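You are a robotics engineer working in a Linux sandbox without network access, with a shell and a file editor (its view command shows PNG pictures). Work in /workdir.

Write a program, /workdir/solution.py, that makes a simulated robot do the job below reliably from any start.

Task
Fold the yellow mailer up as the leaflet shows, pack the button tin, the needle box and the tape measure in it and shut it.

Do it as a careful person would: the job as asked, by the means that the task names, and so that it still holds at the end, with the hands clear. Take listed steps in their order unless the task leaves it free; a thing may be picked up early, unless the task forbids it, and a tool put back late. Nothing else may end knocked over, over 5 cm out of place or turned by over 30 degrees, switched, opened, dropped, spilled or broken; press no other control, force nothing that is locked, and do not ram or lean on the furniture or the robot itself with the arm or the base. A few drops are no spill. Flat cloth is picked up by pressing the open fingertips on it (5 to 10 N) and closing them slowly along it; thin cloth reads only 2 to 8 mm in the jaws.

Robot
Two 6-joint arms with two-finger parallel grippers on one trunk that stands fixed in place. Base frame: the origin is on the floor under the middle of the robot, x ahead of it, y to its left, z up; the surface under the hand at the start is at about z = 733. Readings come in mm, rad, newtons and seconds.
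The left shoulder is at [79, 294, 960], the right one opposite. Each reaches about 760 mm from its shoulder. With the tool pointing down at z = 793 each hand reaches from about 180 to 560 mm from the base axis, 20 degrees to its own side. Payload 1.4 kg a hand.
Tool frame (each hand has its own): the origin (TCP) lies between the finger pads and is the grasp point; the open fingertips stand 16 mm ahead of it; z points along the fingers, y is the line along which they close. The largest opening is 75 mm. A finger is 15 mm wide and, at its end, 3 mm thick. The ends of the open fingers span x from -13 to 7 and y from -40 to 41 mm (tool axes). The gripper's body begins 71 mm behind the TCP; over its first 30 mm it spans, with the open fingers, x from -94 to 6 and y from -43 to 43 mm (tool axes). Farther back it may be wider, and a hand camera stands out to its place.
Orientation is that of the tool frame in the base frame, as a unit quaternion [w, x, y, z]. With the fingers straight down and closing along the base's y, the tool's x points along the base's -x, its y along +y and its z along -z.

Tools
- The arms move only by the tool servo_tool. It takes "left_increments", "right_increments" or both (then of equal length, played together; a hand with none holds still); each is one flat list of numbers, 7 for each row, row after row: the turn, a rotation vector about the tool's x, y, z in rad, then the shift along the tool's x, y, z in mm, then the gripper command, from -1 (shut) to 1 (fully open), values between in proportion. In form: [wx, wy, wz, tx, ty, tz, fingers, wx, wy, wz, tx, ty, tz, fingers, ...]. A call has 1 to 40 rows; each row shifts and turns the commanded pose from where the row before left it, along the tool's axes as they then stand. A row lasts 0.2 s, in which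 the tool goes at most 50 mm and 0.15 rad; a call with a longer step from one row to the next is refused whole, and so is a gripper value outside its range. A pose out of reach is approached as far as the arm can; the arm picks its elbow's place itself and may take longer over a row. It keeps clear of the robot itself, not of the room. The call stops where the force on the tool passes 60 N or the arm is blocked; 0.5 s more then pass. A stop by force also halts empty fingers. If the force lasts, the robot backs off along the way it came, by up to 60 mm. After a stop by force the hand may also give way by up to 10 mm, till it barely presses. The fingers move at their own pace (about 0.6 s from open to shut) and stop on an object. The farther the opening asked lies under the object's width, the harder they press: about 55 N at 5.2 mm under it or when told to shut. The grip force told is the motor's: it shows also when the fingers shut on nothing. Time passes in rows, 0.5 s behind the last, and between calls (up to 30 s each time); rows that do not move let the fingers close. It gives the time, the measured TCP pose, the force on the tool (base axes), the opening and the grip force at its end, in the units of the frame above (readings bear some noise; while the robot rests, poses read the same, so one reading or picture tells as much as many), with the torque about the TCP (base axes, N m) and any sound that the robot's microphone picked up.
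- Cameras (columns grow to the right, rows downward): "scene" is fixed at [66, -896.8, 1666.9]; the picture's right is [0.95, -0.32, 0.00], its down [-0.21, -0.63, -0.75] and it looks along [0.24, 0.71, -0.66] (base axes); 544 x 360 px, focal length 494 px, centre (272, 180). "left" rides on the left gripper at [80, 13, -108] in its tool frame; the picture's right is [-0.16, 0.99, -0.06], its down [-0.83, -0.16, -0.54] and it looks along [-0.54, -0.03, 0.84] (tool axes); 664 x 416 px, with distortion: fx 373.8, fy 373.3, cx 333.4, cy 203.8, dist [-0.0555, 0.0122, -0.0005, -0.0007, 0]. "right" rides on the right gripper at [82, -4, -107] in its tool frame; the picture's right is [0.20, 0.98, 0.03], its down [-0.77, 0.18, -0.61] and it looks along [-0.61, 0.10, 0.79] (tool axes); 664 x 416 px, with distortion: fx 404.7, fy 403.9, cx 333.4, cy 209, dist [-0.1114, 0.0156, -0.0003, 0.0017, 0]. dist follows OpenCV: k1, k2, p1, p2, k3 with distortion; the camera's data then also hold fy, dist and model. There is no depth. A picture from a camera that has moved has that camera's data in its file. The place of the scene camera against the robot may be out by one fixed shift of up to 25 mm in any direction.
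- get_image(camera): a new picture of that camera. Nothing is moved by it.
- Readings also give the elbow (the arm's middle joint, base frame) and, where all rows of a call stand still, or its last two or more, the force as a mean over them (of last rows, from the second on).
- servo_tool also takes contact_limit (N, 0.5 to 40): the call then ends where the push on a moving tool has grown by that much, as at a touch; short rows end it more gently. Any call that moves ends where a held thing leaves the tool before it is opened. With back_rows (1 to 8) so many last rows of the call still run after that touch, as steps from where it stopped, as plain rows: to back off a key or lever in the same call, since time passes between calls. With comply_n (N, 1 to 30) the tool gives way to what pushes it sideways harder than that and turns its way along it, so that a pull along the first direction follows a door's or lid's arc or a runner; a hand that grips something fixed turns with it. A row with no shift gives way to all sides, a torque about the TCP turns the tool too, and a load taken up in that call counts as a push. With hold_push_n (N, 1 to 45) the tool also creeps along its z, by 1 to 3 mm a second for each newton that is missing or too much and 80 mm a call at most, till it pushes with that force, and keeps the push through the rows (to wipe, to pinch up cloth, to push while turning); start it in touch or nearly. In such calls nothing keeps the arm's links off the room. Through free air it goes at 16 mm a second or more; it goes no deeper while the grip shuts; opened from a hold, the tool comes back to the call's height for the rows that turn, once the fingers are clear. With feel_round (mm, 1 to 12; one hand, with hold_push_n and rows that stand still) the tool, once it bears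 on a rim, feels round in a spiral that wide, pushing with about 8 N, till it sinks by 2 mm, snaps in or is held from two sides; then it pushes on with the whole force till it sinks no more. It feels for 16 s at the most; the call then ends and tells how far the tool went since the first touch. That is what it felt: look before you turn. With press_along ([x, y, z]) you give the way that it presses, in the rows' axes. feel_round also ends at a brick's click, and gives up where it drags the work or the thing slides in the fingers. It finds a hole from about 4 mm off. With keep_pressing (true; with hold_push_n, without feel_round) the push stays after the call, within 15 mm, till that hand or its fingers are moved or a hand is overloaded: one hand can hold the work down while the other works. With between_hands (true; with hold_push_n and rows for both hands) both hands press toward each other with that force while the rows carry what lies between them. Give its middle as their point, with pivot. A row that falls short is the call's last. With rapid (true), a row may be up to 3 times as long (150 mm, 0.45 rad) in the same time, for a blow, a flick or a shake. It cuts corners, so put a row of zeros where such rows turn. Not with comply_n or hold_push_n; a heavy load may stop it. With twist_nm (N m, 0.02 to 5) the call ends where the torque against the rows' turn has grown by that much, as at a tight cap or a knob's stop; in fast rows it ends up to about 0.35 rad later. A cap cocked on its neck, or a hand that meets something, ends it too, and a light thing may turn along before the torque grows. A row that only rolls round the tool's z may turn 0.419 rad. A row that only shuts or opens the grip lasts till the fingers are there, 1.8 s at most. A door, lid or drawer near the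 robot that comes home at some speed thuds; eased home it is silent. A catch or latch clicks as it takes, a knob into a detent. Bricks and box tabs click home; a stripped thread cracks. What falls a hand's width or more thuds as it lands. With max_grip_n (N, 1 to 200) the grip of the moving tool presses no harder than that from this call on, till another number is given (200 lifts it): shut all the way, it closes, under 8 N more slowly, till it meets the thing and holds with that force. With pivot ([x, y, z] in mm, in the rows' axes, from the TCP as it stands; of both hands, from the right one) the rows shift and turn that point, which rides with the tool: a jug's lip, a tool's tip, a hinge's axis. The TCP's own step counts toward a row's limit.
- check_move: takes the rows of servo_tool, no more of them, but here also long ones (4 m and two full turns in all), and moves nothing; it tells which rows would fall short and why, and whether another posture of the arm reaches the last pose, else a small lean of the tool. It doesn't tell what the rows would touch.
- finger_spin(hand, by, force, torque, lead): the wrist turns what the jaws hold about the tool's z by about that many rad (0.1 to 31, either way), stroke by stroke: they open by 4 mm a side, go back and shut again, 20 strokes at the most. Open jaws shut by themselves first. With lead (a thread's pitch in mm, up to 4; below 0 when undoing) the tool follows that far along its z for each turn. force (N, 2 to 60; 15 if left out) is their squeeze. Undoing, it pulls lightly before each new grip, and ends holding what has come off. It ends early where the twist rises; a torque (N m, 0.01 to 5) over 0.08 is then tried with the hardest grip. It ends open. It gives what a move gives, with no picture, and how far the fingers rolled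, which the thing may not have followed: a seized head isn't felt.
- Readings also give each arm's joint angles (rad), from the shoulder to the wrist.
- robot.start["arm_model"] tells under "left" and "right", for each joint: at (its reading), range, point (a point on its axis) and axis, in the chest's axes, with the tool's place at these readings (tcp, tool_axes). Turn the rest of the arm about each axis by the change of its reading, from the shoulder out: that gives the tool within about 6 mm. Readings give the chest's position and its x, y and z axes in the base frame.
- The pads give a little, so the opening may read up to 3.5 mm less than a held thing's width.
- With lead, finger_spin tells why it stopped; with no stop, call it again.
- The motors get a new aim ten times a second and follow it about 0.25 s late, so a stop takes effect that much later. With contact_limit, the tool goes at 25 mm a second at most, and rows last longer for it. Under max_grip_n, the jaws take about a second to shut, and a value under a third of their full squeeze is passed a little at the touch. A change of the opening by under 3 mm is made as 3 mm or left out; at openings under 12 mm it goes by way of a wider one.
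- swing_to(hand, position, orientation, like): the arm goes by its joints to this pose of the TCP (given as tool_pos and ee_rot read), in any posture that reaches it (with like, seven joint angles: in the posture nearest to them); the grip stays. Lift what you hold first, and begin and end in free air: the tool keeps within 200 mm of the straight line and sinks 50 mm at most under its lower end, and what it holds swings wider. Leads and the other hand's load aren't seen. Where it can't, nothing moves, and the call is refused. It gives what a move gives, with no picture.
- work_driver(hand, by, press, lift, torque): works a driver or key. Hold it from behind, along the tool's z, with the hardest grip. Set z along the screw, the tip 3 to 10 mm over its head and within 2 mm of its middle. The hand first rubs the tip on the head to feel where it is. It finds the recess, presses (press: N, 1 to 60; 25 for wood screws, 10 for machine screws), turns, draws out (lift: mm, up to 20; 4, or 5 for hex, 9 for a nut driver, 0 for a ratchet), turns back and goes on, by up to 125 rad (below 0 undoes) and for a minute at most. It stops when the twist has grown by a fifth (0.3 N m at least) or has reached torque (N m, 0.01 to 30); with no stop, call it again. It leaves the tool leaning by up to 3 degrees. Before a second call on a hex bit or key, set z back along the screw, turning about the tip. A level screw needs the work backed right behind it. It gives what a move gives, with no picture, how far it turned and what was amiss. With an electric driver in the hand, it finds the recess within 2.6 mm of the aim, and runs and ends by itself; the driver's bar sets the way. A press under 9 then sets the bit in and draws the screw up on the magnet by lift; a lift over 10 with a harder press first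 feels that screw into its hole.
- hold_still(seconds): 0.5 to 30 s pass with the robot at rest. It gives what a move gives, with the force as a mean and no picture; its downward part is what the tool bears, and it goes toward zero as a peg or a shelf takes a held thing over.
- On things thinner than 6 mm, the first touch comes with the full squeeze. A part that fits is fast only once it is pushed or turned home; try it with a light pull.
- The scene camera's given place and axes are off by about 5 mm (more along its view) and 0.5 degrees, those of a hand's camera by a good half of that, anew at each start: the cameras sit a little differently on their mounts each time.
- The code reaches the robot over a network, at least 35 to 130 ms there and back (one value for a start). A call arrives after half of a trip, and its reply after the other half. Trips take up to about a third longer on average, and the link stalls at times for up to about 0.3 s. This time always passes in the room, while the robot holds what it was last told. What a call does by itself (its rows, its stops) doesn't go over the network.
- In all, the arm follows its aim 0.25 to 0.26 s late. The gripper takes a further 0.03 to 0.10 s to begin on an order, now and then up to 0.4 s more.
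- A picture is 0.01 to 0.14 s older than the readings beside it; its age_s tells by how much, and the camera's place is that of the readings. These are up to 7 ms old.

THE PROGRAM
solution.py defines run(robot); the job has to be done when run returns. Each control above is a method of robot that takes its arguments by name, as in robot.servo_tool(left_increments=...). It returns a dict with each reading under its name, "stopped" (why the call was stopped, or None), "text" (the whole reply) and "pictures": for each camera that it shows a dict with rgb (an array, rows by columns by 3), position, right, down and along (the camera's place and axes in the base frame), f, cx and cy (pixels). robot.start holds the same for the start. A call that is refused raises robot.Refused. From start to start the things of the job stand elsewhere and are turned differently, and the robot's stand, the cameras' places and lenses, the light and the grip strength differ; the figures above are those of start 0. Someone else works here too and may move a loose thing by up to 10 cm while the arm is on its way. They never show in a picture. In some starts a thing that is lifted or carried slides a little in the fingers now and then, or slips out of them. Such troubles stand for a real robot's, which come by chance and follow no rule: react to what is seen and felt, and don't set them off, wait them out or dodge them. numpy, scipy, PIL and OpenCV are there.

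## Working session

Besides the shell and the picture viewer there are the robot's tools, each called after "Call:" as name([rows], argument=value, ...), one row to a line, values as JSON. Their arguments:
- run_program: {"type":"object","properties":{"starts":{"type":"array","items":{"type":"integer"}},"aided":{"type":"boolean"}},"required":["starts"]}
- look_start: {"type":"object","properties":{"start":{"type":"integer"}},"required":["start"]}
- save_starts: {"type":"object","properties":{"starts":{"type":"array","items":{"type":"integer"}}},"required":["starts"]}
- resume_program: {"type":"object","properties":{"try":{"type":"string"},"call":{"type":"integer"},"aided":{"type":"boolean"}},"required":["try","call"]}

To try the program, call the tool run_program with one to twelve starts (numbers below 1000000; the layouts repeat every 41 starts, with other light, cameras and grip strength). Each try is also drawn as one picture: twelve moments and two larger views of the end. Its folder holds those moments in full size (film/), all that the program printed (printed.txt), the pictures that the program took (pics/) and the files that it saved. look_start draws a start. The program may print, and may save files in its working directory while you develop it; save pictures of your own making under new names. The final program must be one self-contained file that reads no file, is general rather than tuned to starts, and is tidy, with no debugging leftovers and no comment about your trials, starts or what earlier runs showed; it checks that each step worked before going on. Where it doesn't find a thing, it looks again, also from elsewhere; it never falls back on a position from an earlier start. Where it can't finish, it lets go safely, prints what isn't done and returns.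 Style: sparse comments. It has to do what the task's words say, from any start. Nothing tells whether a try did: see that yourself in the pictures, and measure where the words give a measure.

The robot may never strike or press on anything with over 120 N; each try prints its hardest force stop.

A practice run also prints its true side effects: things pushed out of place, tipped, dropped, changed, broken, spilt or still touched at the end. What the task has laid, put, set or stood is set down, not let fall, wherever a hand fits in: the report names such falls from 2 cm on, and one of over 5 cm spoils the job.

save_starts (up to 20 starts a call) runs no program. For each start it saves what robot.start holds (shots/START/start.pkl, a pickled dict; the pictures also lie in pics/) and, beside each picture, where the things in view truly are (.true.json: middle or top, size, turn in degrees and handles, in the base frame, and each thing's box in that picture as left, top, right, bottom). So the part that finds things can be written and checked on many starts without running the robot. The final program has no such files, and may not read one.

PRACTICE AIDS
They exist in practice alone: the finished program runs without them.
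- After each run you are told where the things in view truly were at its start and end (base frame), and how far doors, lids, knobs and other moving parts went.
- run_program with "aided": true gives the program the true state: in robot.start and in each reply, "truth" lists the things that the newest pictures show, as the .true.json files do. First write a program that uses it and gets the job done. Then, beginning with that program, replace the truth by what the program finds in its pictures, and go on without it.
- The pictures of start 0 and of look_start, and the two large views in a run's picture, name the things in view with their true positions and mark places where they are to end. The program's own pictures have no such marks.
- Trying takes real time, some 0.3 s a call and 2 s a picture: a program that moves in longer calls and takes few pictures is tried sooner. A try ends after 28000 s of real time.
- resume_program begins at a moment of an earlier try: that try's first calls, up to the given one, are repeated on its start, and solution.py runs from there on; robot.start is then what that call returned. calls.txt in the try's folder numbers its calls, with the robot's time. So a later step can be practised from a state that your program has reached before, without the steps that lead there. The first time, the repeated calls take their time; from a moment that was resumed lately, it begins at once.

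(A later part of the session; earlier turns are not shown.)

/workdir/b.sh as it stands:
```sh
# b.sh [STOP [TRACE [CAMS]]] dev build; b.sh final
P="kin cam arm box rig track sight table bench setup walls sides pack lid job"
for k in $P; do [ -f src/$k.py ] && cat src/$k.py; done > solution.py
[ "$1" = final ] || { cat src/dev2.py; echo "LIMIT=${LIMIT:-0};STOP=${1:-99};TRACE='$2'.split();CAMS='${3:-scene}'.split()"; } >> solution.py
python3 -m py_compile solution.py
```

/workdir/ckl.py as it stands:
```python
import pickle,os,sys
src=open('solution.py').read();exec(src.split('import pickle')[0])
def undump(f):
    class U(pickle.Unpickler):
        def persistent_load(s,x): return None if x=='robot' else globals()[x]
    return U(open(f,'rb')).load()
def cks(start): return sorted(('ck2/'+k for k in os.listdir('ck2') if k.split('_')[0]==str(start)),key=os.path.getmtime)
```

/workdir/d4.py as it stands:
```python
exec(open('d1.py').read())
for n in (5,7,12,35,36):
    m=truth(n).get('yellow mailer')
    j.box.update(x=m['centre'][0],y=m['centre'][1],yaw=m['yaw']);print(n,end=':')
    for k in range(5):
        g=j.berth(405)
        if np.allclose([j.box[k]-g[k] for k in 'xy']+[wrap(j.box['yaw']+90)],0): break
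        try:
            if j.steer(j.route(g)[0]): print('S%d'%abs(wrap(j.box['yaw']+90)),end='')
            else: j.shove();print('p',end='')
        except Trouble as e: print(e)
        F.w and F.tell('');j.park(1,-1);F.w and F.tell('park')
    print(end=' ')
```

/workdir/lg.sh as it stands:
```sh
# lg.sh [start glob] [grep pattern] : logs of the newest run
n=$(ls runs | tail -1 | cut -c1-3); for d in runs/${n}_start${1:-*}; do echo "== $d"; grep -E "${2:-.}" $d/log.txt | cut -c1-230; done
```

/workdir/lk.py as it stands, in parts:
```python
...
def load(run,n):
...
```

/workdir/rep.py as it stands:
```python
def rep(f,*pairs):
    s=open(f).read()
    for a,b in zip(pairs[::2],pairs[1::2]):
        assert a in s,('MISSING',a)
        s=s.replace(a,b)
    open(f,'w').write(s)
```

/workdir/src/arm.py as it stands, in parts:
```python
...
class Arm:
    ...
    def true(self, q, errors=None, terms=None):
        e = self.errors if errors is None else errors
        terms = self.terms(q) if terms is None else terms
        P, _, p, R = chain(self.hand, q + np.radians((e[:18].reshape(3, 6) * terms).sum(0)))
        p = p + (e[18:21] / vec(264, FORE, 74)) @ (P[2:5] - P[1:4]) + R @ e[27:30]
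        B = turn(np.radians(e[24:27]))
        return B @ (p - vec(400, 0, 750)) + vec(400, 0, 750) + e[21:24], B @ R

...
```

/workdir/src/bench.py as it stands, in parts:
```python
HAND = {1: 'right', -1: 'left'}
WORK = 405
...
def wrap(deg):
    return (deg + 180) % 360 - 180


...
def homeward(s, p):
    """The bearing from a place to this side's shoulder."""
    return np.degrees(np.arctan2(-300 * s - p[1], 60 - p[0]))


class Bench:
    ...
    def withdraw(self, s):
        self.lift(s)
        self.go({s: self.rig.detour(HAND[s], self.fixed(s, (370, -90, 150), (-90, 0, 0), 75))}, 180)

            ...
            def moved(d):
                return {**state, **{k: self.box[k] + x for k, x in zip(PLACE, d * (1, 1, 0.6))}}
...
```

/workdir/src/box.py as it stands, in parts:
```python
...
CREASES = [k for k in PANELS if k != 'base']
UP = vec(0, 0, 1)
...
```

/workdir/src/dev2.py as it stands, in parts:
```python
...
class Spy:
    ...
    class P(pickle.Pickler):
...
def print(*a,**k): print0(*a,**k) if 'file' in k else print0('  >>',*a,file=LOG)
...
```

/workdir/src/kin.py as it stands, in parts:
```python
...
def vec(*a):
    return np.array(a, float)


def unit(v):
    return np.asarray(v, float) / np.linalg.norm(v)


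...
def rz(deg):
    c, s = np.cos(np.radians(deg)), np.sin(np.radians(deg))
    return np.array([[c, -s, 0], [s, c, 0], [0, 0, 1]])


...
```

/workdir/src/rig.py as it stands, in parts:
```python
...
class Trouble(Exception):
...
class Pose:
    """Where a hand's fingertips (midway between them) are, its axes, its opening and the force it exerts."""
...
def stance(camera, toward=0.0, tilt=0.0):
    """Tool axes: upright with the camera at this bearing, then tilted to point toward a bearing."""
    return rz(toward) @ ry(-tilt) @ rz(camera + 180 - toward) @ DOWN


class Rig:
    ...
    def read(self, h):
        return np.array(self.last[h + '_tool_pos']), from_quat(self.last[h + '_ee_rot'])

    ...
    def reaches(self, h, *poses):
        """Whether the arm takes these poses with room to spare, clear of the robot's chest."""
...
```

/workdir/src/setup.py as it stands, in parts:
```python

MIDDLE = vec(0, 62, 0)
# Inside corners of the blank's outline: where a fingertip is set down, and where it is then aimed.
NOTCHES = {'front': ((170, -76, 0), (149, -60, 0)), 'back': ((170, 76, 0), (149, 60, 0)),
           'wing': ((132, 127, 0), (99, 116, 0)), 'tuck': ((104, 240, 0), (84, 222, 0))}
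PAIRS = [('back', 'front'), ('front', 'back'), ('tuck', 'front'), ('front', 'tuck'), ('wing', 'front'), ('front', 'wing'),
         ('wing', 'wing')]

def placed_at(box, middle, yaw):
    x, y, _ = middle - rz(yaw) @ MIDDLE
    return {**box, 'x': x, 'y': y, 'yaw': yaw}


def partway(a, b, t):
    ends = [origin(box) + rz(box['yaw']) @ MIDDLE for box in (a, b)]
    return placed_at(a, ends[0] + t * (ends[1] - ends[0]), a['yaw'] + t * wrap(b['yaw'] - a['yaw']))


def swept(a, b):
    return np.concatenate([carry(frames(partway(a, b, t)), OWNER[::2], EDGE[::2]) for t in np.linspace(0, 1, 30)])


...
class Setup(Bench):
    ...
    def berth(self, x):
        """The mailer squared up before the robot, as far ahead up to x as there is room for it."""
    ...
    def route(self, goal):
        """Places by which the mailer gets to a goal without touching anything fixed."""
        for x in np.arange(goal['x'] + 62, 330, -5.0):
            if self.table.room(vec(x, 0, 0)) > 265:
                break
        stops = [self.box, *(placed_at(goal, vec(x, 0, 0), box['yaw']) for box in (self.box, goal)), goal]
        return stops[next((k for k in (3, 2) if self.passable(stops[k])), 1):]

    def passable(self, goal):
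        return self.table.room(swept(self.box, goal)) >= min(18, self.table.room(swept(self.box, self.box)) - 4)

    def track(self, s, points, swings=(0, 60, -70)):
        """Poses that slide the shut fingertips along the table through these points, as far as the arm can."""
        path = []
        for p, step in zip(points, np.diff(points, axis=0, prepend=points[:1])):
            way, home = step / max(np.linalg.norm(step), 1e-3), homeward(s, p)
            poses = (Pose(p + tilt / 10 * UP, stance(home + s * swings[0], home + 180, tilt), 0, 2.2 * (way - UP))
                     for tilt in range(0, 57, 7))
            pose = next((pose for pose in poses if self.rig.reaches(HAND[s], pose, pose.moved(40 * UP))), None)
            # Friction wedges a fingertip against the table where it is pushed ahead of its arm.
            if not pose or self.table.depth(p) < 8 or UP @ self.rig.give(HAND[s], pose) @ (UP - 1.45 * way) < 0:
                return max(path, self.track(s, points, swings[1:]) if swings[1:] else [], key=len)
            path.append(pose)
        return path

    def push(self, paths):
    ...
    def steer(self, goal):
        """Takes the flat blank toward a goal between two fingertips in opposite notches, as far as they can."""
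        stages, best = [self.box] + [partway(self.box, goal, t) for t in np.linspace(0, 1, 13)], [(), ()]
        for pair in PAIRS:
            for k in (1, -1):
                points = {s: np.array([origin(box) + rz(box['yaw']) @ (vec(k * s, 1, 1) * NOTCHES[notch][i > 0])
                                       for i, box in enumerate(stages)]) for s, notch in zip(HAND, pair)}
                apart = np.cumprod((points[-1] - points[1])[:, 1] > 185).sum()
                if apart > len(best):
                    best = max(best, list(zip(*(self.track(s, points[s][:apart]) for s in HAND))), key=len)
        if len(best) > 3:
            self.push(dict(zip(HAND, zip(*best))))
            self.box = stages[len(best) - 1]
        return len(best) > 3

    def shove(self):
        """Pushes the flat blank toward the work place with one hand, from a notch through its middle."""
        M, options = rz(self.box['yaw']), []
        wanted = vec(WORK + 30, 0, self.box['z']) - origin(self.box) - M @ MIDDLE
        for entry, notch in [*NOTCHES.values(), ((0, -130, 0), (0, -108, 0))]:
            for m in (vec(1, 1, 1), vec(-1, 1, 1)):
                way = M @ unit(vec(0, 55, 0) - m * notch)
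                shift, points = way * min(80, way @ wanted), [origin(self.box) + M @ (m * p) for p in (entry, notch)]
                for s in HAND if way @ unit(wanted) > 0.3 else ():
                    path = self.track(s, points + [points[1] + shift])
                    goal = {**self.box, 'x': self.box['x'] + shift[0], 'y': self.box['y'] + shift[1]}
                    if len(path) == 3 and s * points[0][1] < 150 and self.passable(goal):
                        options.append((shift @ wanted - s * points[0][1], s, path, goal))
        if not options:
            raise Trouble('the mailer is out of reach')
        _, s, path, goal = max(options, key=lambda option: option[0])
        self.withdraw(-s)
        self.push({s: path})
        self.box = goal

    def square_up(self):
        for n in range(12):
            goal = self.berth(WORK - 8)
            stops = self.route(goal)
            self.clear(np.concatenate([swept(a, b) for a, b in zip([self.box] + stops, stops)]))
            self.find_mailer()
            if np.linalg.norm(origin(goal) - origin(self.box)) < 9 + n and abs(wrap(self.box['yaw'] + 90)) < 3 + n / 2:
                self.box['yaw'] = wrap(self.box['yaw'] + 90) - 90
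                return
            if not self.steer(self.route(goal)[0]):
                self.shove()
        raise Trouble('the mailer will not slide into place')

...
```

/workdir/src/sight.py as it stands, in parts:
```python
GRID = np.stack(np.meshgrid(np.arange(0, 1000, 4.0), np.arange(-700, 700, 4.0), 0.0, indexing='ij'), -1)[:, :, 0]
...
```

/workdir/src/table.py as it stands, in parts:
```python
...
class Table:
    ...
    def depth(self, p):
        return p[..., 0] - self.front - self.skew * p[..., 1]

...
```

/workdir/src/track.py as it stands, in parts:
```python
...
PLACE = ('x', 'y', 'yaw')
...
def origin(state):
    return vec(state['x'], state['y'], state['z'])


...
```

```bash
cd /workdir && python3 - <<'E'
from rep import rep
s=open('src/setup.py').read();a=s.index('    def shove(self):');b=s.index('    def square_up')
s=s[:a]+'''    def shove(self):
        """Brings the flat blank nearer to the work place with one fingertip in a notch."""
        def astray(box):
            return np.linalg.norm(middle_of(box) - (WORK + 30, 0, box['z'])) + 2 * abs(wrap(box['yaw'] + 90))

        options = []
        for entry, notch in (np.array(ends) * (k, 1, 1) for ends in (*NOTCHES.values(), THUMB) for k in (1, -1)):
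            for way in (unit(CENTROID - notch), *(rz(a) @ unit(notch - entry) for a in (-38, 38))):
                stages = [self.box]
                while len(stages) < 6 and astray(pushed(stages[-1], notch, way)) < astray(stages[-1]) - 4:
                    stages.append(pushed(stages[-1], notch, way))
                points = [origin(box) + rz(box['yaw']) @ p for box, p in zip(stages[:1] + stages, [entry] + 6 * [notch])]
                for s in HAND if len(stages) > 1 else ():
                    path = self.track(s, points) if s * points[0][1] < 150 else []
                    goal = stages[max(len(path) - 2, 0)]
                    if len(path) > 2 and self.passable(goal):
                        options.append((astray(goal) + s * points[0][1] / 20, s, path, goal))
        if not options:
            raise Trouble('the mailer is out of reach')
        _, s, path, goal = min(options, key=lambda option: option[0])
        self.withdraw(-s)
        self.push({s: path})
        self.box = goal

'''+s[b:]
open('src/setup.py','w').write(s)
rep('src/setup.py','''MIDDLE = vec(0, 62, 0)
''','''MIDDLE, CENTROID = vec(0, 62, 0), vec(0, 55, 0)
''','''PAIRS = [''','''THUMB = (0, -130, 0), (0, -108, 0)
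PAIRS = [''','''def placed_at(''','''def middle_of(box):
    return origin(box) + rz(box['yaw']) @ MIDDLE


def placed_at(''','''    ends = [origin(box) + rz(box['yaw']) @ MIDDLE for box in (a, b)]
    return placed_at(a, ends[0] + t * (ends[1] - ends[0]), a['yaw'] + t * wrap(b['yaw'] - a['yaw']))
''','''    return placed_at(a, (1 - t) * middle_of(a) + t * middle_of(b), a['yaw'] + t * wrap(b['yaw'] - a['yaw']))


def pushed(box, notch, way):
    """Where the flat blank gets to while a fingertip that pushes it this way goes 20 mm."""
    spin = np.cross(notch - CENTROID, way) / 120 ** 2
    step = 20 / np.linalg.norm(way + np.cross(spin, notch - CENTROID))
    return placed_at(box, middle_of(box) + step * rz(box['yaw']) @ way, box['yaw'] + np.degrees(step * spin[2]))
''')
E
sh b.sh; cat > sq.py <<'E'
exec(open('ckl.py').read())
import json,glob,time
I=lambda v:'('+','.join('%d'%x for x in v)+')'
rng=np.random.default_rng(int(sys.argv[1]))
for n in map(int,sys.argv[2:]):
    T={}
    for f in glob.glob('shots/%d/pics/*.true.json'%n): T.update({t['name']:t for t in json.load(open(f))['things']})
    m=T['yellow mailer'];own=bool(cks(n));j=undump(cks(n if own else rng.choice([9,3,5]))[-1])[0];j.rig.chest=166
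    j.box.update(dict.fromkeys(CREASES,0.0),x=m['centre'][0]+rng.normal(0,5),y=m['centre'][1]+rng.normal(0,5),yaw=m['yaw']+rng.normal(0,1))
    if not own:
        far=swept(j.box,j.box)[:,0].max()+30;j.table.distance=np.maximum(0,max(far,625)-GRID[...,0]);j.table.front=min(260,max(180,swept(j.box,j.box)[:,0].min()-10))
    j.push=lambda p:None;j.withdraw=lambda s:None;print(n,end=':');t=time.time()
    for k in range(12):
        g=j.berth(397)
        if np.linalg.norm(origin(g)-origin(j.box))<9+k and abs(wrap(j.box['yaw']+90))<3+k/2: break
        try:
            if j.steer(j.route(g)[0]): print('S',end='')
            else: j.shove();print('p'+I([j.box[k] for k in PLACE]),end='')
        except Trouble as e: print(e,I([j.box[k] for k in PLACE]));break
        for k,d in zip(PLACE,(3,3,1.5)): j.box={**j.box,k:j.box[k]+rng.normal(0,d)}
    else: print('LOOP',end='')
    print(end=' ',flush=True)
E
(python3 sq.py 1 $(seq 0 20) > /tmp/a.txt 2>&1 &  python3 sq.py 1 $(seq 21 40) > /tmp/b.txt 2>&1; wait); cat /tmp/a.txt /tmp/b.txt
```

```text
0:S 1:S 2:SS 3:S 4:S 5:SS 6:S 7:SSSS 8:S 9:S 10:S 11:S 12:SSS 13:S 14:S 15:S 16:SS 17:SS 18:S 19:SS 20:S 21:SS 22:Sp(383,43,171)SS 23:S 24:S 25:Sp(354,-37,179)S 26:S 27:S 28:S 29:S 30:S 31:S 32:S 33:SSp(357,99,183)S 34:S 35:Sp(357,63,168)p(340,93,184)S 36:SS 37:S 38:S 39:S 40:Sp(356,2,180)p(389,73,180)SS 
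```

```bash
cd /workdir && sed -i 's/normal(0,5)/normal(0,12)/g' sq.py; (python3 sq.py 2 5 5 5 5 5 5 7 7 7 22 22 25 25 33 33 27 30 > /tmp/a.txt 2>&1 &  python3 sq.py 3 35 35 35 36 36 36 40 40 40 12 12 2 2 33 22 25 27 30 > /tmp/b.txt 2>&1; wait); cat /tmp/a.txt; echo; cat /tmp/b.txt
```

```text
5:SSS 5:p(350,-160,21)p(288,-129,0)p(257,-105,-11)p(265,-65,-10)p(236,-80,-21)SS 5:SSS 5:p(305,-202,1)p(296,-102,3)p(276,-123,-7)p(285,-64,-8)p(270,-77,-17)SS 5:p(346,-144,20)p(335,-166,14)p(278,-129,-6)p(283,-67,-7)p(264,-80,-17)SS 5:p(351,-158,20)p(287,-133,0)p(257,-103,-12)p(273,-63,-13)p(262,-78,-20)SS 7:SSS 7:SSSS 7:SSSS 22:Sp(374,52,171)p(347,80,190)S 22:Sp(378,49,171)p(350,84,191)SS 25:Sp(343,-16,180)p(300,18,203)SS 25:Sp(354,-45,184)p(316,19,197)SS 33:SSp(345,94,185)SS 33:SSp(365,97,180)p(372,99,199)SS 27:S 30:SS 
35:Sp(351,71,162)p(325,102,186)p(335,104,207)S 35:Sp(366,66,166)p(350,98,180)p(360,104,200)SS 35:Sp(359,-109,13)p(351,-126,5)p(360,-131,-15)SS 36:SSS 36:SSS 36:SSS 40:Sp(357,-3,179)p(393,69,180)S 40:Sp(366,-28,179)p(326,38,195)SS 40:Sp(364,3,178)p(319,35,205)SS 12:SSS 12:p(456,78,176)SS 2:SS 2:SS 33:SSp(355,94,185)S 22:SS 25:p(371,-72,158)p(369,7,170)p(335,46,192)SS 27:S 30:S 
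```

```bash
cd /workdir && python3 - <<'E'
from rep import rep
rep('src/setup.py','''                apart = np.cumprod((points[-1] - points[1])[:, 1] > 185).sum()
''','''                dx, dy, _ = (points[-1] - points[1]).T
                apart = np.cumprod(dy + 0.4 * np.maximum(abs(dx) - 270, 0) > 185).sum()
''','''if len(path) > 2 and self.passable(goal):''','''if len(path) > 2 and self.passable(goal) and self.table.depth(middle_of(goal)) > 100:''')
E
sh b.sh; (python3 sq.py 2 5 5 5 5 5 5 7 7 7 22 22 25 25 33 33 27 30 > /tmp/a.txt 2>&1 &  python3 sq.py 3 35 35 35 36 36 36 40 40 40 12 12 2 2 33 22 25 27 30 > /tmp/b.txt 2>&1; wait); cat /tmp/a.txt; echo; cat /tmp/b.txt; echo; python3 dry.py 397 "$(sed 's/(5,7,12,35,36)/(5,7,22,25,33,35,36,40)/' d4.py)" 2>&1 | cut -c1-1500
```

```text
5:SSS 5:p(350,-160,21)p(288,-129,0)p(288,-92,1)p(266,-113,-12)the mailer is out of reach (263,-110,-9)
 5:p(337,-170,19)p(278,-141,0)p(280,-100,0)the mailer is out of reach (279,-98,0)
 5:SSS 5:p(336,-149,22)p(324,-175,11)p(269,-137,-10)p(286,-59,-10)SS 5:p(346,-144,20)p(335,-166,14)p(278,-129,-6)p(283,-67,-7)p(264,-80,-17)SS 7:SSS 7:SSSS 7:SSSS 22:Sp(356,51,182)SS 22:Sp(385,42,170)p(346,78,193)SS 25:Sp(340,-18,179)p(304,17,200)SS 25:SS 33:SSp(355,95,182)SS 33:SSp(350,96,186)SS 27:S 30:S 
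35:Sp(351,71,162)p(325,102,186)p(335,104,207)S 35:Sp(366,66,166)p(350,98,180)p(360,104,200)SS 35:Sp(359,-109,13)p(351,-126,5)p(360,-131,-15)SS 36:SSS 36:SSS 36:SSS 40:Sp(357,-3,179)p(393,69,180)S 40:Sp(366,-28,179)p(326,38,195)SS 40:Sp(364,3,178)p(319,35,205)SS 12:SSS 12:SS 2:SS 2:SS 33:SSp(353,94,186)S 22:Sp(382,53,170)p(355,85,188)S 25:Sp(346,-2,188)p(385,-16,207)SS 27:S 30:S 
5:S74S0 7:S96S40S0 22:S100S25S0 25:S84S0 33:S65S0 35:S104pS0 36:S79S0 40:S70S0 end ; 
```

```bash
cd /workdir && for s in 2 39 1 3 6 8 11; do echo "== $s"; awk '/^CK 16/{f=1} f' runs/109_start$s/log.txt | cut -c1-150 | grep -v '^  !' | head -14; done
```

```text
== 2
CK 16 fold_wing -1 call 831
 839 1227s look_round 1916 0.83: lid=~-2 tuck=-0~-2 box(408,5,-88) err(2,0,0)
 868 1274s look_round 1888 0.80: lid=~-1 tuck=60~70 box(400,3,-88) err(1,0,0)
 870 1278s crease_tuck: box(400,3,-88) err(1,0,0)
CK 17 crease_tuck 1 call 870
 878 1283s look_round 1895 0.79: lid=~-2 tuck=60~73 box(399,3,-88) err(1,0,0)
 913 1325s tuck_in 126 0.70: lid=56~52 tuck=112~113 box(403,4,-86) err(0,0,1) r e(2,-3,-1) P(0,5,-3) g38 l e(0,4,1) P(2,-5,-1) g0
 938 1363s look_round 1938 0.86: lid=89~85 tuck=91~130 LW=89 box(396,8,-86) err(1,1,0)
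 942 1371s lid_is_down 540 0.95: lid=89~87 tuck=91~78 box(394,8,-85) err(0,1,1)
 957 1398s look_round 1771 0.91: lid=81~80 tuck=97~127 box(402,13,-85) err(2,0,0)
 961 1406s lid_is_down 500 0.91: lid=81~80 tuck=97~115 box(400,14,-85) err(0,1,0)
 976 1433s look_round 1809 0.92: lid=82~81 tuck=96~125 box(406,18,-85) err(2,0,1)
 980 1441s lid_is_down 506 0.93: lid=82~81 tuck=96~115 box(405,19,-85) err(0,1,1)
 995 1467s look_round 1802 0.90: lid=82~81 tuck=96~126 box(411,23,-85) err(2,0,1)
== 39
CK 16 fold_wing -1 call 802
 810 1214s look_round 1748 0.77: lid=~-2 tuck=-0~-3 box(416,-3,-88) err(0,-2,-1)
 839 1261s look_round 1750 0.79: lid=-1~-2 tuck=59~56 box(408,-3,-88) err(1,-1,0)
 841 1266s crease_tuck: box(408,-3,-88) err(1,-1,0)
CK 17 crease_tuck 1 call 841
 849 1271s look_round 1753 0.79: lid=-1~-2 tuck=59~56 box(409,-3,-88) err(1,-1,0)
 884 1313s tuck_in 104 0.85: lid=57~57 tuck=117~128 box(414,-3,-87) err(0,-4,0) r e(1,1,-1) P(0,6,-2) g40 l e(-2,4,1) P(0,-5,0) g0
 909 1348s look_round 1769 0.87: lid=91~87 tuck=89~130 RW=89 LW=89 box(393,-7,-87) err(1,-2,-1)
 913 1357s lid_is_down 444 0.81: lid=91~88 tuck=89~75 box(391,-8,-86) err(-1,-3,0)
 918 1365s shut: box(391,-8,-86) err(-1,-3,0)
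CK 18 shut 1 call 918
real 1953s
== 1
CK 16 fold_wing -1 call 728
 736 1071s look_round 1869 0.81: lid=-0~-2 tuck=0~-1 box(409,-1,-86) err(1,-1,0)
 765 1118s look_round 1850 0.82: lid=~-3 tuck=58~56 box(402,-2,-86) err(2,0,0)
 767 1123s crease_tuck: box(402,-2,-86) err(2,0,0)
CK 17 crease_tuck 1 call 767
 775 1128s look_round 1874 0.83: lid=-1~-2 tuck=58~56 box(403,-2,-86) err(2,0,0)
 810 1167s tuck_in 113 0.77: lid=55~53 tuck=118~138 box(406,-1,-86) err(0,-3,-1) r e(-2,1,2) P(1,6,-4) g38 l e(0,4,1) P(-2,-5,0) g0
 835 1202s look_round 1839 0.80: lid=91~86 tuck=88~130 LW=89 box(404,4,-87) err(0,2,0)
 839 1210s lid_is_down 467 0.75: lid=91~89 tuck=88~80 box(404,4,-87) err(0,3,0) l e(0,-7,-4) P(0,0,0) g74
 844 1218s shut: box(404,4,-87) err(0,3,0)
CK 18 shut 1 call 844
real 1667s
== 3
CK 16 fold_wing -1 call 831
 839 1269s look_round 1643 0.77: lid=~-2 tuck=1~-1 box(412,6,-88) err(1,1,0)
 868 1318s look_round 1690 0.74: lid=~-2 tuck=58~70 box(409,6,-88) err(2,1,0)
 870 1323s crease_tuck: box(409,6,-88) err(2,1,0)
CK 17 crease_tuck 1 call 870
 878 1328s look_round 1661 0.77: lid=~-2 tuck=58~54 box(409,6,-88) err(2,0,0)
 911 1370s tuck_in 115 0.77: lid=54~52 tuck=116~140 box(410,4,-89) err(0,-2,0) r e(-1,-2,0) P(1,3,-1) g37 l e(0,1,0) P(0,-1,0) g0
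 936 1406s look_round 1837 0.82: lid=91~87 tuck=88~130 RW=89 LW=89 box(410,8,-87) err(1,4,0)
 940 1415s lid_is_down 418 0.84: lid=91~89 tuck=88~77 box(410,6,-87) err(0,2,0)
 945 1423s shut: box(410,6,-87) err(0,2,0)
CK 18 shut 1 call 945
real 1982s
== 6
CK 16 fold_wing -1 call 784
 792 1164s look_round 1806 0.80: lid=~-2 tuck=1~-0 box(412,4,-87) err(2,0,0)
 821 1211s look_round 1790 0.82: lid=-1~-3 tuck=60~61 box(405,3,-86) err(2,-1,0)
 823 1216s crease_tuck: box(405,3,-86) err(2,-1,0)
CK 17 crease_tuck 1 call 823
 831 1221s look_round 1757 0.82: lid=~-3 tuck=60~61 box(405,3,-87) err(2,0,0)
 866 1260s tuck_in 121 0.76: lid=57~57 tuck=113~127 box(407,4,-85) err(-1,-2,0) r e(1,-2,-2) P(0,6,-3) g40 l e(-1,3,2) P(2,-5,-1) g0
 888 1292s look_round 1872 0.87: lid=91~87 tuck=88~123 RW=89 LW=89 box(403,6,-84) err(1,1,0)
 892 1300s lid_is_down 437 0.78: lid=91~86 tuck=88~67 box(401,5,-84) err(0,0,1)
 907 1327s look_round 1959 0.91: lid=91~86 tuck=89~129 box(410,14,-84) err(1,1,0)
 911 1336s lid_is_down 466 0.81: lid=91~88 tuck=89~75 box(410,12,-83) err(1,0,1)
 916 1343s shut: box(410,12,-83) err(1,0,1)
CK 18 shut 1 call 916
real 1918s
== 8
CK 16 fold_wing -1 call 758
 766 1142s look_round 1729 0.80: lid=-1~-2 tuck=-0~-0 box(412,-10,-85) err(0,-2,0)
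 795 1190s look_round 1746 0.80: f=91 lid=-1~-2 tuck=58~57 box(408,-10,-85) err(1,-2,0)
 797 1195s crease_tuck: box(408,-10,-85) err(1,-2,0)
CK 17 crease_tuck 1 call 797
 805 1200s look_round 1713 0.79: lid=-1~-2 tuck=58~58 box(408,-10,-85) err(1,-2,0)
 840 1241s tuck_in 142 0.81: lid=56~54 tuck=115~107 box(412,-9,-85) err(2,-2,-1) r e(1,-2,-1) P(-1,6,-3) g37 l e(-2,5,1) P(0,-5,0) g0
 864 1276s look_round 1653 0.79: f=89 lid=91~88 tuck=89~130 box(405,-6,-85) err(0,2,0)
 868 1285s lid_is_down 457 0.76: lid=91~89 tuck=89~73 box(406,-7,-85) err(1,0,1)
 873 1296s shut: box(406,-7,-85) err(1,0,1)
CK 18 shut 1 call 873
real 1854s
== 11
CK 16 fold_wing -1 call 794
 802 1204s look_round 1701 0.74: lid=-0~-2 tuck=1~-2 box(402,-2,-90) err(2,-1,-1)
 831 1251s look_round 1713 0.74: lid=~-2 tuck=59~69 box(392,-4,-90) err(1,-1,-1)
 833 1256s crease_tuck: box(392,-4,-90) err(1,-1,-1)
CK 17 crease_tuck 1 call 833
 841 1260s look_round 1722 0.71: lid=~-2 tuck=59~73 box(392,-4,-90) err(1,-1,-1)
 876 1309s tuck_in 103 0.69: lid=56~54 tuck=114~108 box(395,-3,-88) err(0,0,0) r e(3,-2,-3) P(-1,6,-5) g37 l e(-2,3,1) P(0,-4,0) g0
 897 1343s look_round 1810 0.78: lid=91~90 tuck=88~128 box(391,-4,-88) err(2,-2,0)
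 901 1351s lid_is_down 393 0.79: lid=91~88 tuck=88~78 box(389,-2,-88) err(0,0,-1)
 906 1363s shut: box(389,-2,-88) err(0,0,-1)
CK 18 shut 1 call 906
real 1946s
```

```bash
cd /workdir && cat > t.py <<'E'
exec(open('ckl.py').read())
I=lambda v:tuple(int(x) for x in v)
j=undump(cks(5)[-1])[0];j.rig.chest=166
for st in ((388,-250,20),(391,-240,21),(362,-177,20)):
  j.box.update(zip(PLACE,st));print(st,[(I([b[k] for k in PLACE])) for b in j.route(j.berth(397))])
  goal=j.route(j.berth(397))[0]
  stages=[j.box]+[partway(j.box,goal,t) for t in np.linspace(0,1,13)]
  for pair in PAIRS:
    for k in (1,-1):
        points = {s: np.array([origin(box) + rz(box['yaw']) @ (vec(k * s, 1, 1) * NOTCHES[notch][i > 0]) for i, box in enumerate(stages)]) for s, notch in zip(HAND, pair)}
        apart = np.cumprod((points[-1] - points[1])[:, 1] > 140).sum()
        if apart: print(' ',pair,k,apart,I((points[-1] - points[1])[:3, 1]),[(I(points[s][0][:2]),len(j.track(s,points[s]))) for s in HAND])
print('reach map right hand (x down 150..290, y across -400..150)')
for x in range(150,300,20): print(x,''.join('#' if any(j.rig.reaches('right',*(lambda P:(P,P.moved(40*UP)))(Pose(vec(x,y,j.box['z']+3),stance(homeward(1,(x,y))+sw,homeward(1,(x,y))+180,t)))) for sw in (0,60,-70) for t in range(0,57,14)) else '+' if any(j.rig.reaches('right',*(lambda P:(P,P.moved(40*UP)))(Pose(vec(x,y,j.box['z']+3),stance(homeward(1,(x,y))+sw,180,t)))) for sw in (0,60,-70,-120,120,180) for t in (0,15,30)) else '.' for y in range(-400,151,25)))
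E
python3 t.py
```

```text
(388, -250, 20) [(342, 0, -90)]
  ('front', 'back') -1 3 (259, 214, 173) [((254, -379), 1), ((521, -120), 2)]
  ('front', 'tuck') 1 14 (203, 185, 233) [((573, -263), 14), ((208, -60), 0)]
  ('front', 'tuck') -1 7 (390, 344, 320) [((254, -379), 1), ((403, 11), 7)]
  ('front', 'wing') -1 5 (294, 250, 219) [((254, -379), 1), ((468, -85), 6)]
(391, -240, 21) [(342, 0, -90)]
  ('front', 'back') -1 3 (263, 218, 178) [((259, -371), 4), ((522, -108), 2)]
  ('front', 'tuck') 1 14 (196, 179, 228) [((576, -250), 14), ((207, -53), 0)]
  ('front', 'tuck') -1 7 (393, 346, 323) [((259, -371), 4), ((402, 21), 7)]
  ('front', 'wing') -1 5 (297, 253, 222) [((259, -371), 4), ((468, -74), 6)]
(362, -177, 20) [(342, 0, -90)]
  ('front', 'back') -1 3 (259, 214, 173) [((228, -306), 1), ((495, -47), 2)]
  ('front', 'tuck') 1 14 (203, 185, 233) [((547, -190), 14), ((182, 12), 0)]
  ('front', 'tuck') -1 7 (390, 344, 320) [((228, -306), 1), ((377, 84), 7)]
  ('front', 'wing') -1 5 (294, 250, 219) [((228, -306), 1), ((442, -12), 5)]
reach map right hand (x down 150..290, y across -400..150)
150 .......................
170 .......................
190 +++++++++++++++++++++++
210 +++++++++++++++++++++++
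230 +#########++++++#######
250 #######################
270 #######################
290 #######################
```

```bash
cd /workdir && cat > t.py <<'E'
exec(open('ckl.py').read())
j=undump(cks(5)[-1])[0];j.rig.chest=166
for x,y in ((208,60),(190,0),(205,-235),(182,-12),(330,-120),(450,-100)):
    h=homeward(1,(x,y))
    print(x,y,round(h),[(sw,tw,t) for sw in (0,60,-70,-120,120,180) for tw,t in ((0,0),(0,14),(0,28),(1,15),(1,30)) if j.rig.reaches('right',*(lambda P:(P,P.moved(40*UP)))(Pose(vec(x,y,j.box['z']+3),stance(h+sw,180 if tw else h+180,t))))] if x<300 else '')
E
python3 t.py
```

```text
208 60 -112 [(0, 1, 15), (0, 1, 30), (-70, 1, 30), (-120, 1, 15), (-120, 1, 30)]
190 0 -113 [(0, 1, 30), (-120, 1, 30)]
205 -235 -156 [(0, 1, 30), (60, 1, 15), (60, 1, 30), (-70, 1, 30), (-120, 1, 30)]
182 -12 -113 [(0, 1, 30), (-120, 1, 30)]
330 -120 -146 
450 -100 -153 
```

```bash
cd /workdir && python3 - <<'E'
from rep import rep
rep('src/setup.py','''            poses = (Pose(p + tilt / 10 * UP, stance(home + s * swings[0], home + 180, tilt), 0, 2.2 * (way - UP))
                     for tilt in range(0, 57, 7))
''','''            leans = [(home + 180, tilt) for tilt in range(0, 57, 7)] + [(180, 15), (180, 30)]
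            poses = (Pose(p + tilt / 10 * UP, stance(home + s * swings[0], toward, tilt), 0, 2.2 * (way - UP))
                     for toward, tilt in leans)
''')
E
sh b.sh; (python3 sq.py 2 5 5 5 5 5 5 5 5 7 7 22 22 25 25 33 33 27 30 > /tmp/a.txt 2>&1 &  python3 sq.py 3 35 35 35 36 36 36 40 40 40 12 12 2 2 33 22 25 27 30 > /tmp/b.txt 2>&1; wait); cat /tmp/a.txt; echo; cat /tmp/b.txt; echo; python3 dry.py 397 "$(sed 's/(5,7,12,35,36)/range(41)/' d4.py)" 2>&1 | cut -c1-1500
```

```text
5:SS 5:SS 5:SS 5:SS 5:SS 5:SS 5:SS 5:SS 7:SSS 7:SSS 22:SS 22:SS 25:SS 25:SS 33:SSS 33:SSS 27:S 30:S 
35:Sp(310,51,185)S 35:SS 35:SS 36:SS 36:SS 36:SSS 40:SS 40:SS 40:SS 12:SS 12:SS 2:SS 2:SS 33:SSS 22:SSS 25:SS 27:S 30:S 
0:S0 1:S0 2:S69S0 3:S0 4:S0 5:S27S0 6:S0 7:S96S40S0 8:S0 9:S0 10:S0 11:S0 12:S86S0 13:S0 14:S0 15:S0 16:S0 17:S0 18:S0 19:S0 20:S0 21:S0 22:S71S0 23:S0 24:S0 25:S73S0 26:S0 27:S0 28:S0 29:S0 30:S0 31:S0 32:S0 33:S65S0 34:S0 35:S104S34S0 36:S79S0 37:S0 38:S0 39:S0 40:S70S0 end ; 
```

```bash
cd /workdir && ls -d runs/106*; grep -h "L[0-9]* T[0-9]" runs/106*/log.txt | cut -c1-120 | tail -22; cat src/box.py
```

```text
runs/106_start2
    858 e(-1,2,3)P(0,0,-1) e(0,-2,-2)P(0,0,1) L2 T67 r(35,-5)(401,4,-90,0)
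    861 e(-1,1,1)P(0,0,-2) e(1,-1,0)P(-1,1,1) L7 T76 r(37,-4)(401,4,-90,0)
    864 e(-1,1,2)P(0,0,-2) e(0,0,2)P(-1,1,1) L12 T81 r(38,-4)(401,4,-90,0)
    867 e(-1,0,1)P(0,0,-3) e(2,-1,2)P(-1,1,0) L17 T86 r(38,-6)(400,4,-90,0)
    870 e(-1,-2,0)P(0,0,-3) e(-1,0,-1)P(-1,1,1) L24 T89 r(36,-7)(400,4,-90,0)
    873 e(1,-3,-2)P(0,0,-3) e(0,2,2)P(-1,1,1) L31 T89 r(34,-6)(402,3,-90,0)
    876 e(2,0,0)P(0,1,-3) e(-1,0,1)P(-1,0,0) L37 T89 r(31,-5)(405,2,-90,0)
    879 e(1,-1,-1)P(0,1,-2) e(0,1,1)P(0,0,0) L42 T89 r(32,-4)(406,3,-90,0)
    882 e(-2,-1,0)P(0,1,-3) e(1,2,0)P(-1,0,0) L49 T91 r(26,-1)(408,7,-90,0)
    885 e(0,-5,-2)P(0,1,-2) e(-1,2,-2)P(-1,-1,0) L57 T94 r(25,-1)(408,5,-89,0)
    888 e(3,-6,-5)P(0,3,-2) e(-1,5,2)P(-1,-2,1) L64 T99 r(23,2)(411,4,-87,0)
    891 e(3,-5,-6)P(0,5,-1) e(-2,5,2)P(0,-4,0) L63 T101 r(24,2)(411,4,-87,0)
    897 e(-1,-2,-2)P(0,5,-1) e(-2,5,2)P(0,-5,0) L66 T108 r(25,1)(411,5,-87,0)
    900 e(2,-2,-4)P(1,5,-1) e(-2,3,2)P(1,-6,-1) L71 T113 r(25,-1)(409,4,-86,0)
    903 e(3,-1,-2)P(1,5,1) e(0,0,0)P(3,-7,-2) L76 T117 r(25,-4)(406,3,-87,0)
    906 e(2,-2,-3)P(0,5,1) e(1,-1,0)P(2,-7,-2) L76 T118 r(25,-5)(405,3,-87,0)


def pattern():
    """The mailer's panels: parent, direction away from the crease, the crease's distance, outline."""
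    def whole(*half):
        return [*half, *[(-x, y) for x, y in half[::-1]]]

    panels = {
        'base': (None, (0, 0), 0, whole((98.3, -59), (98.3, 59))),
        'front': ('base', (0, -1), 59, whole((4, -103.8), (8.5, -107.5), (10.5, -113.5), (95, -113.5), (95, -59))),
        'back': ('base', (0, 1), 59, whole((95, 59), (95, 114))),
        'lid': ('back', (0, 1), 114, whole((87, 114), (87, 228.7))),
        'tuck': ('lid', (0, 1), 228.7, whole((82, 228.7), (82, 257), (79.3, 267), (72, 274.3), (62, 277)))}
    ear = [(95, 62.3), (145.7, 62.3), (149, 66), (149, 95.7), (123.7, 109.7), (95, 111.7)]
    side = {
        'outer': ('base', 98.3, [(98.3, -60), (153.3, -60), (153.3, 60), (98.3, 60)]),
        'top': ('outer', 153.3, [(153.3, -56), (160.1, -56), (160.1, 56), (153.3, 56)]),
        'inner': ('top', 160.1, [(160.1, -55.7), (211.7, -53), (211.7, 53), (160.1, 55.7)]),
        'back ear': ('back', 95, ear),
        'front ear': ('front', 95, [(x, -y) for x, y in ear[::-1]]),
        'wing': ('lid', 87, [(87, 116.7), (95, 118), (105, 124.3), (116.7, 138.3), (132, 165), (132, 205.7),
                             (87, 221.4)])}
    for hand, s in (('right', 1), ('left', -1)):
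        for name, (parent, crease, outline) in side.items():
            panels[hand + ' ' + name] = (parent if parent in panels else hand + ' ' + parent, (s, 0), crease,
                                         [(s * x, y) for x, y in outline[::s]])
    return {k: (parent, vec(*u, 0), crease, np.c_[outline, np.zeros(len(outline))])
            for k, (parent, u, crease, outline) in panels.items()}


PANELS = pattern()
CREASES = [k for k in PANELS if k != 'base']
UP = vec(0, 0, 1)


def fold(angles):
    """For each panel the axes and shift that take its flat points into the mailer's frame."""
    out = {'base': (np.eye(3), vec(0, 0, 1.5))}
    for k in CREASES:
        parent, u, crease, _ = PANELS[k]
        R, t = out[parent]
        H = turn(np.radians(angles.get(k, 0.0)) * vec(u[1], -u[0], 0))
        out[k] = R @ H, t + crease * R @ (u - H @ u)
    return out
```

```bash
cd /workdir; LIMIT=110 sh b.sh -1 "follow +press_lid +tuck_in"
```

```text
(no output)
```

Call:
resume_program(try="109_start2", call=870, aided=true)

```text
start 2: the program ran to its end; ended at 1362 s after 112 calls; force stops 0; side effects: the hand isn't clear of mk needles; picture: runs/110_start2/film.png
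truly, at the start (base frame, mm): yellow mailer middle [437.0, -53.0, 734.0], turned 151.0 degrees; button tin middle [419.0, -336.0, 743.0], turned -101.0 degrees; yellow mailer inside top [435.0, -57.0, 735.0], turned 151.0 degrees; needle box middle [426.0, 322.0, 742.0], turned 106.0 degrees; tape measure middle [273.0, 272.0, 742.0], turned -146.0 degrees; yellow mailer right back ear middle [289.0, -69.0, 734.0], turned to 0.0 degrees (shut 90.0, open 0.0); yellow mailer right lid wing middle [259.0, -152.0, 734.0], turned to 0.0 degrees (shut 90.0, open 0.0); yellow mailer back wall middle [394.0, -129.0, 734.0], turned to -0.0 degrees (shut 90.0, open 0.0); yellow mailer lid middle [353.0, -203.0, 734.0], turned to -0.0 degrees (shut 90.0, open 0.0); yellow mailer right outer wall middle [327.0, 8.0, 734.0], turned to -0.0 degrees (shut 90.0, open 0.0); yellow mailer right wall top middle [300.0, 23.0, 734.0], turned to 0.0 degrees (shut 90.0, open 0.0); yellow mailer right inner wall middle [273.0, 38.0, 734.0], turned to 0.0 degrees (shut 90.0, open 0.0); yellow mailer right front ear middle [373.0, 80.0, 734.0], turned to -0.0 degrees (shut 90.0, open 0.0); yellow mailer tuck flap middle [313.0, -274.0, 734.0], turned to -0.0 degrees (shut 90.0, open 0.0); yellow mailer left lid wing middle [446.0, -257.0, 734.0], turned to 0.0 degrees (shut 90.0, open 0.0); yellow mailer left back ear middle [501.0, -187.0, 734.0], turned to 0.0 degrees (shut 90.0, open 0.0)
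truly, at the end (base frame, mm): yellow mailer back wall middle [452.0, 14.0, 762.0], turned to 91.0 degrees (shut 90.0, open 0.0); yellow mailer front wall middle [335.0, 2.0, 761.0], turned to 89.4 degrees (shut 90.0, open 0.0); yellow mailer tuck flap middle [338.0, 2.0, 760.0], turned to 88.2 degrees (shut 90.0, open 0.0); yellow mailer lid middle [394.0, 8.0, 787.0], turned to 91.3 degrees (shut 90.0, open 0.0); yellow mailer right front ear middle [370.0, -90.0, 760.0], turned to 89.5 degrees (shut 90.0, open 0.0); yellow mailer right wall top middle [404.0, -86.0, 789.0], turned to 92.8 degrees (shut 90.0, open 0.0); yellow mailer right lid wing middle [403.0, -79.0, 766.0], turned to 88.9 degrees (shut 90.0, open 0.0); yellow mailer right inner wall middle [403.0, -83.0, 762.0], turned to 86.4 degrees (shut 90.0, open 0.0); yellow mailer left lid wing middle [385.0, 95.0, 766.0], turned to 88.9 degrees (shut 90.0, open 0.0); yellow mailer left inner wall middle [384.0, 99.0, 763.0], turned to 97.0 degrees (shut 90.0, open 0.0); yellow mailer right outer wall middle [404.0, -90.0, 762.0], turned to 89.5 degrees (shut 90.0, open 0.0); yellow mailer left wall top middle [384.0, 103.0, 789.0], turned to 82.2 degrees (shut 90.0, open 0.0); yellow mailer left outer wall middle [383.0, 106.0, 762.0], turned to 89.5 degrees (shut 90.0, open 0.0); leaflet middle [851.0, 64.0, 865.0], turned -90.0 degrees
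truly, parts that move: yellow mailer right back ear turns from 90 (shut) to 0 (open) degrees: 0 at the start, 0 to 154.7 on the way, 89.5 at the end; yellow mailer right lid wing turns from 90 (shut) to 0 (open) degrees: 0 at the start, -6.7 to 150.1 on the way, 88.9 at the end; yellow mailer back wall turns from 90 (shut) to 0 (open) degrees: -0 at the start, -0 to 91.4 on the way, 91 at the end; yellow mailer lid turns from 90 (shut) to 0 (open) degrees: -0 at the start, -3.7 to 91.3 on the way, 91.3 at the end; yellow mailer right outer wall turns from 90 (shut) to 0 (open) degrees: -0 at the start, -0 to 90.5 on the way, 89.5 at the end; yellow mailer right wall top turns from 90 (shut) to 0 (open) degrees: 0 at the start, 0 to 99.3 on the way, 92.8 at the end; yellow mailer right inner wall turns from 90 (shut) to 0 (open) degrees: 0 at the start, 0 to 98 on the way, 86.4 at the end; yellow mailer right front ear turns from 90 (shut) to 0 (open) degrees: -0 at the start, -27.9 to 154.9 on the way, 89.5 at the end
```

```bash
cd /workdir && sh lg.sh 2 | cut -c1-140 | tail -48
```

```text
== runs/110_start2
resumed /workdir/ck2/2_339.5_208.1_938.1_349.0_-191.2_941.7_1278.9.pkl [ 339.4  208.1  937.9  349.  -191.3  941.7 1278.9]
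 878 1283s look_round 1851 0.81: lid=~-2 tuck=60~65 box(399,3,-88) err(1,0,0)
 880 1289s   tuck_in+11.0: err(1,0,0)
 882 1290s   tuck_in+11.1: err(1,0,0)
 884 1291s   tuck_in+11.2: err(1,0,0)
 886 1292s   tuck_in+11.3: err(1,0,0)
 888 1293s   tuck_in+11.4: err(1,0,0)
 890 1294s   tuck_in+11.5: err(1,0,0)
 892 1295s   tuck_in+11.6: err(1,0,0)
 894 1297s   tuck_in+11.7: err(1,0,0)
 896 1298s   tuck_in+11.8: err(2,0,0)
 898 1299s   tuck_in+12.0: err(2,0,0)
 900 1300s   tuck_in+12.1: err(2,0,0)
 902 1301s   tuck_in+12.2: err(2,0,0)
 904 1302s   tuck_in+12.3: err(2,0,0)
 906 1303s   tuck_in+12.4: err(2,0,0)
 908 1305s   tuck_in+12.5: err(2,0,0)
 910 1306s   tuck_in+13.0: err(2,0,0)
    917 e(-1,0,2)P(0,0,-1) e(0,-1,-2)P(0,0,1) L3 T71 r(35,-5)(393,6,-87,0)
    920 e(-1,1,1)P(0,0,-2) e(0,0,0)P(-1,1,1) L7 T77 r(37,-4)(393,6,-87,0)
    923 e(-1,1,2)P(0,0,-2) e(0,0,0)P(-1,1,1) L12 T82 r(37,-5)(393,6,-87,0)
    926 e(-1,1,1)P(0,0,-3) e(0,0,0)P(-1,1,1) L18 T87 r(36,-5)(393,6,-87,0)
    929 e(0,-1,1)P(0,0,-3) e(0,0,0)P(-1,1,1) L24 T88 r(36,-6)(392,6,-87,0)
    932 e(0,-3,-1)P(0,0,-3) e(0,0,0)P(-1,1,1) L31 T88 r(35,-6)(392,6,-87,0)
    935 e(1,-1,-1)P(0,1,-3) e(0,1,1)P(-1,1,1) L38 T88 r(32,-4)(396,6,-87,0)
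    938 e(1,-1,-2)P(-1,1,-3) e(-1,2,1)P(-2,1,1) L44 T89 r(30,-2)(397,8,-87,0)
    941 e(-3,-5,0)P(0,1,-2) e(0,2,0)P(-1,0,1) L50 T93 r(26,-2)(398,9,-87,0)
    944 e(1,-6,-3)P(0,2,-3) e(0,2,1)P(-2,-1,1) L56 T98 r(25,0)(399,8,-86,0)
    947 e(2,-5,-4)P(0,3,-3) e(-2,5,2)P(-1,-2,1) L58 T103 r(24,2)(401,8,-85,0)
    950 e(2,-4,-3)P(-1,5,-2) e(-3,6,2)P(0,-4,0) L58 T104 r(24,2)(401,8,-85,0)
 954 1333s tuck_in 124 0.66: lid=57~57 tuck=110~111 box(401,3,-86) err(-2,-3,1) r e(1,-3,-2) P(-1,5,-2) g38 l e(-2,4,0) P(1,-4,-1) g0
    956 e(-1,1,2)P(-1,5,-2) e(0,2,0)P(1,-4,-1) L57 T119 r(26,-2)(399,9,-86,0)
    959 e(-2,0,0)P(-1,6,-3) e(-1,1,0)P(1,-5,-1) L63 T119 r(26,-3)(398,10,-86,0)
    962 e(3,-4,-7)P(-1,6,-4) e(-1,-2,-3)P(1,-5,-1) L72 T119 r(26,-6)(395,7,-83,0)
    965 e(2,0,-1)P(-1,5,-1) e(0,1,1)P(2,-5,0) L74 T118 r(27,-3)(397,9,-83,0)
    968 e(2,0,-1)P(-1,5,-1) e(0,0,0)P(2,-5,0) L74 T118 r(27,-4)(397,9,-83,0)
 971 1348s   tuck_in+20.0: lid=74 tuck=101 err(3,-3,0) r e(0,2,-2) P(0,0,-3) g49
 973 1349s   tuck_in+20.1: lid=77 err(3,-1,-1) r e(2,4,-2) P(0,0,-3) g66
 975 1351s   press_lid+1.0: lid=91 tuck=88 LW=89 err(5,-1,-1) r e(2,3,-3) P(0,0,-4) g66
 977 1353s   press_lid+1.1: err(3,-2,-1) r e(1,5,-1) P(0,0,-14) g66
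LIMIT
 982 1361s end: box(401,3,-86) err(3,-2,-1)
real 149s
```

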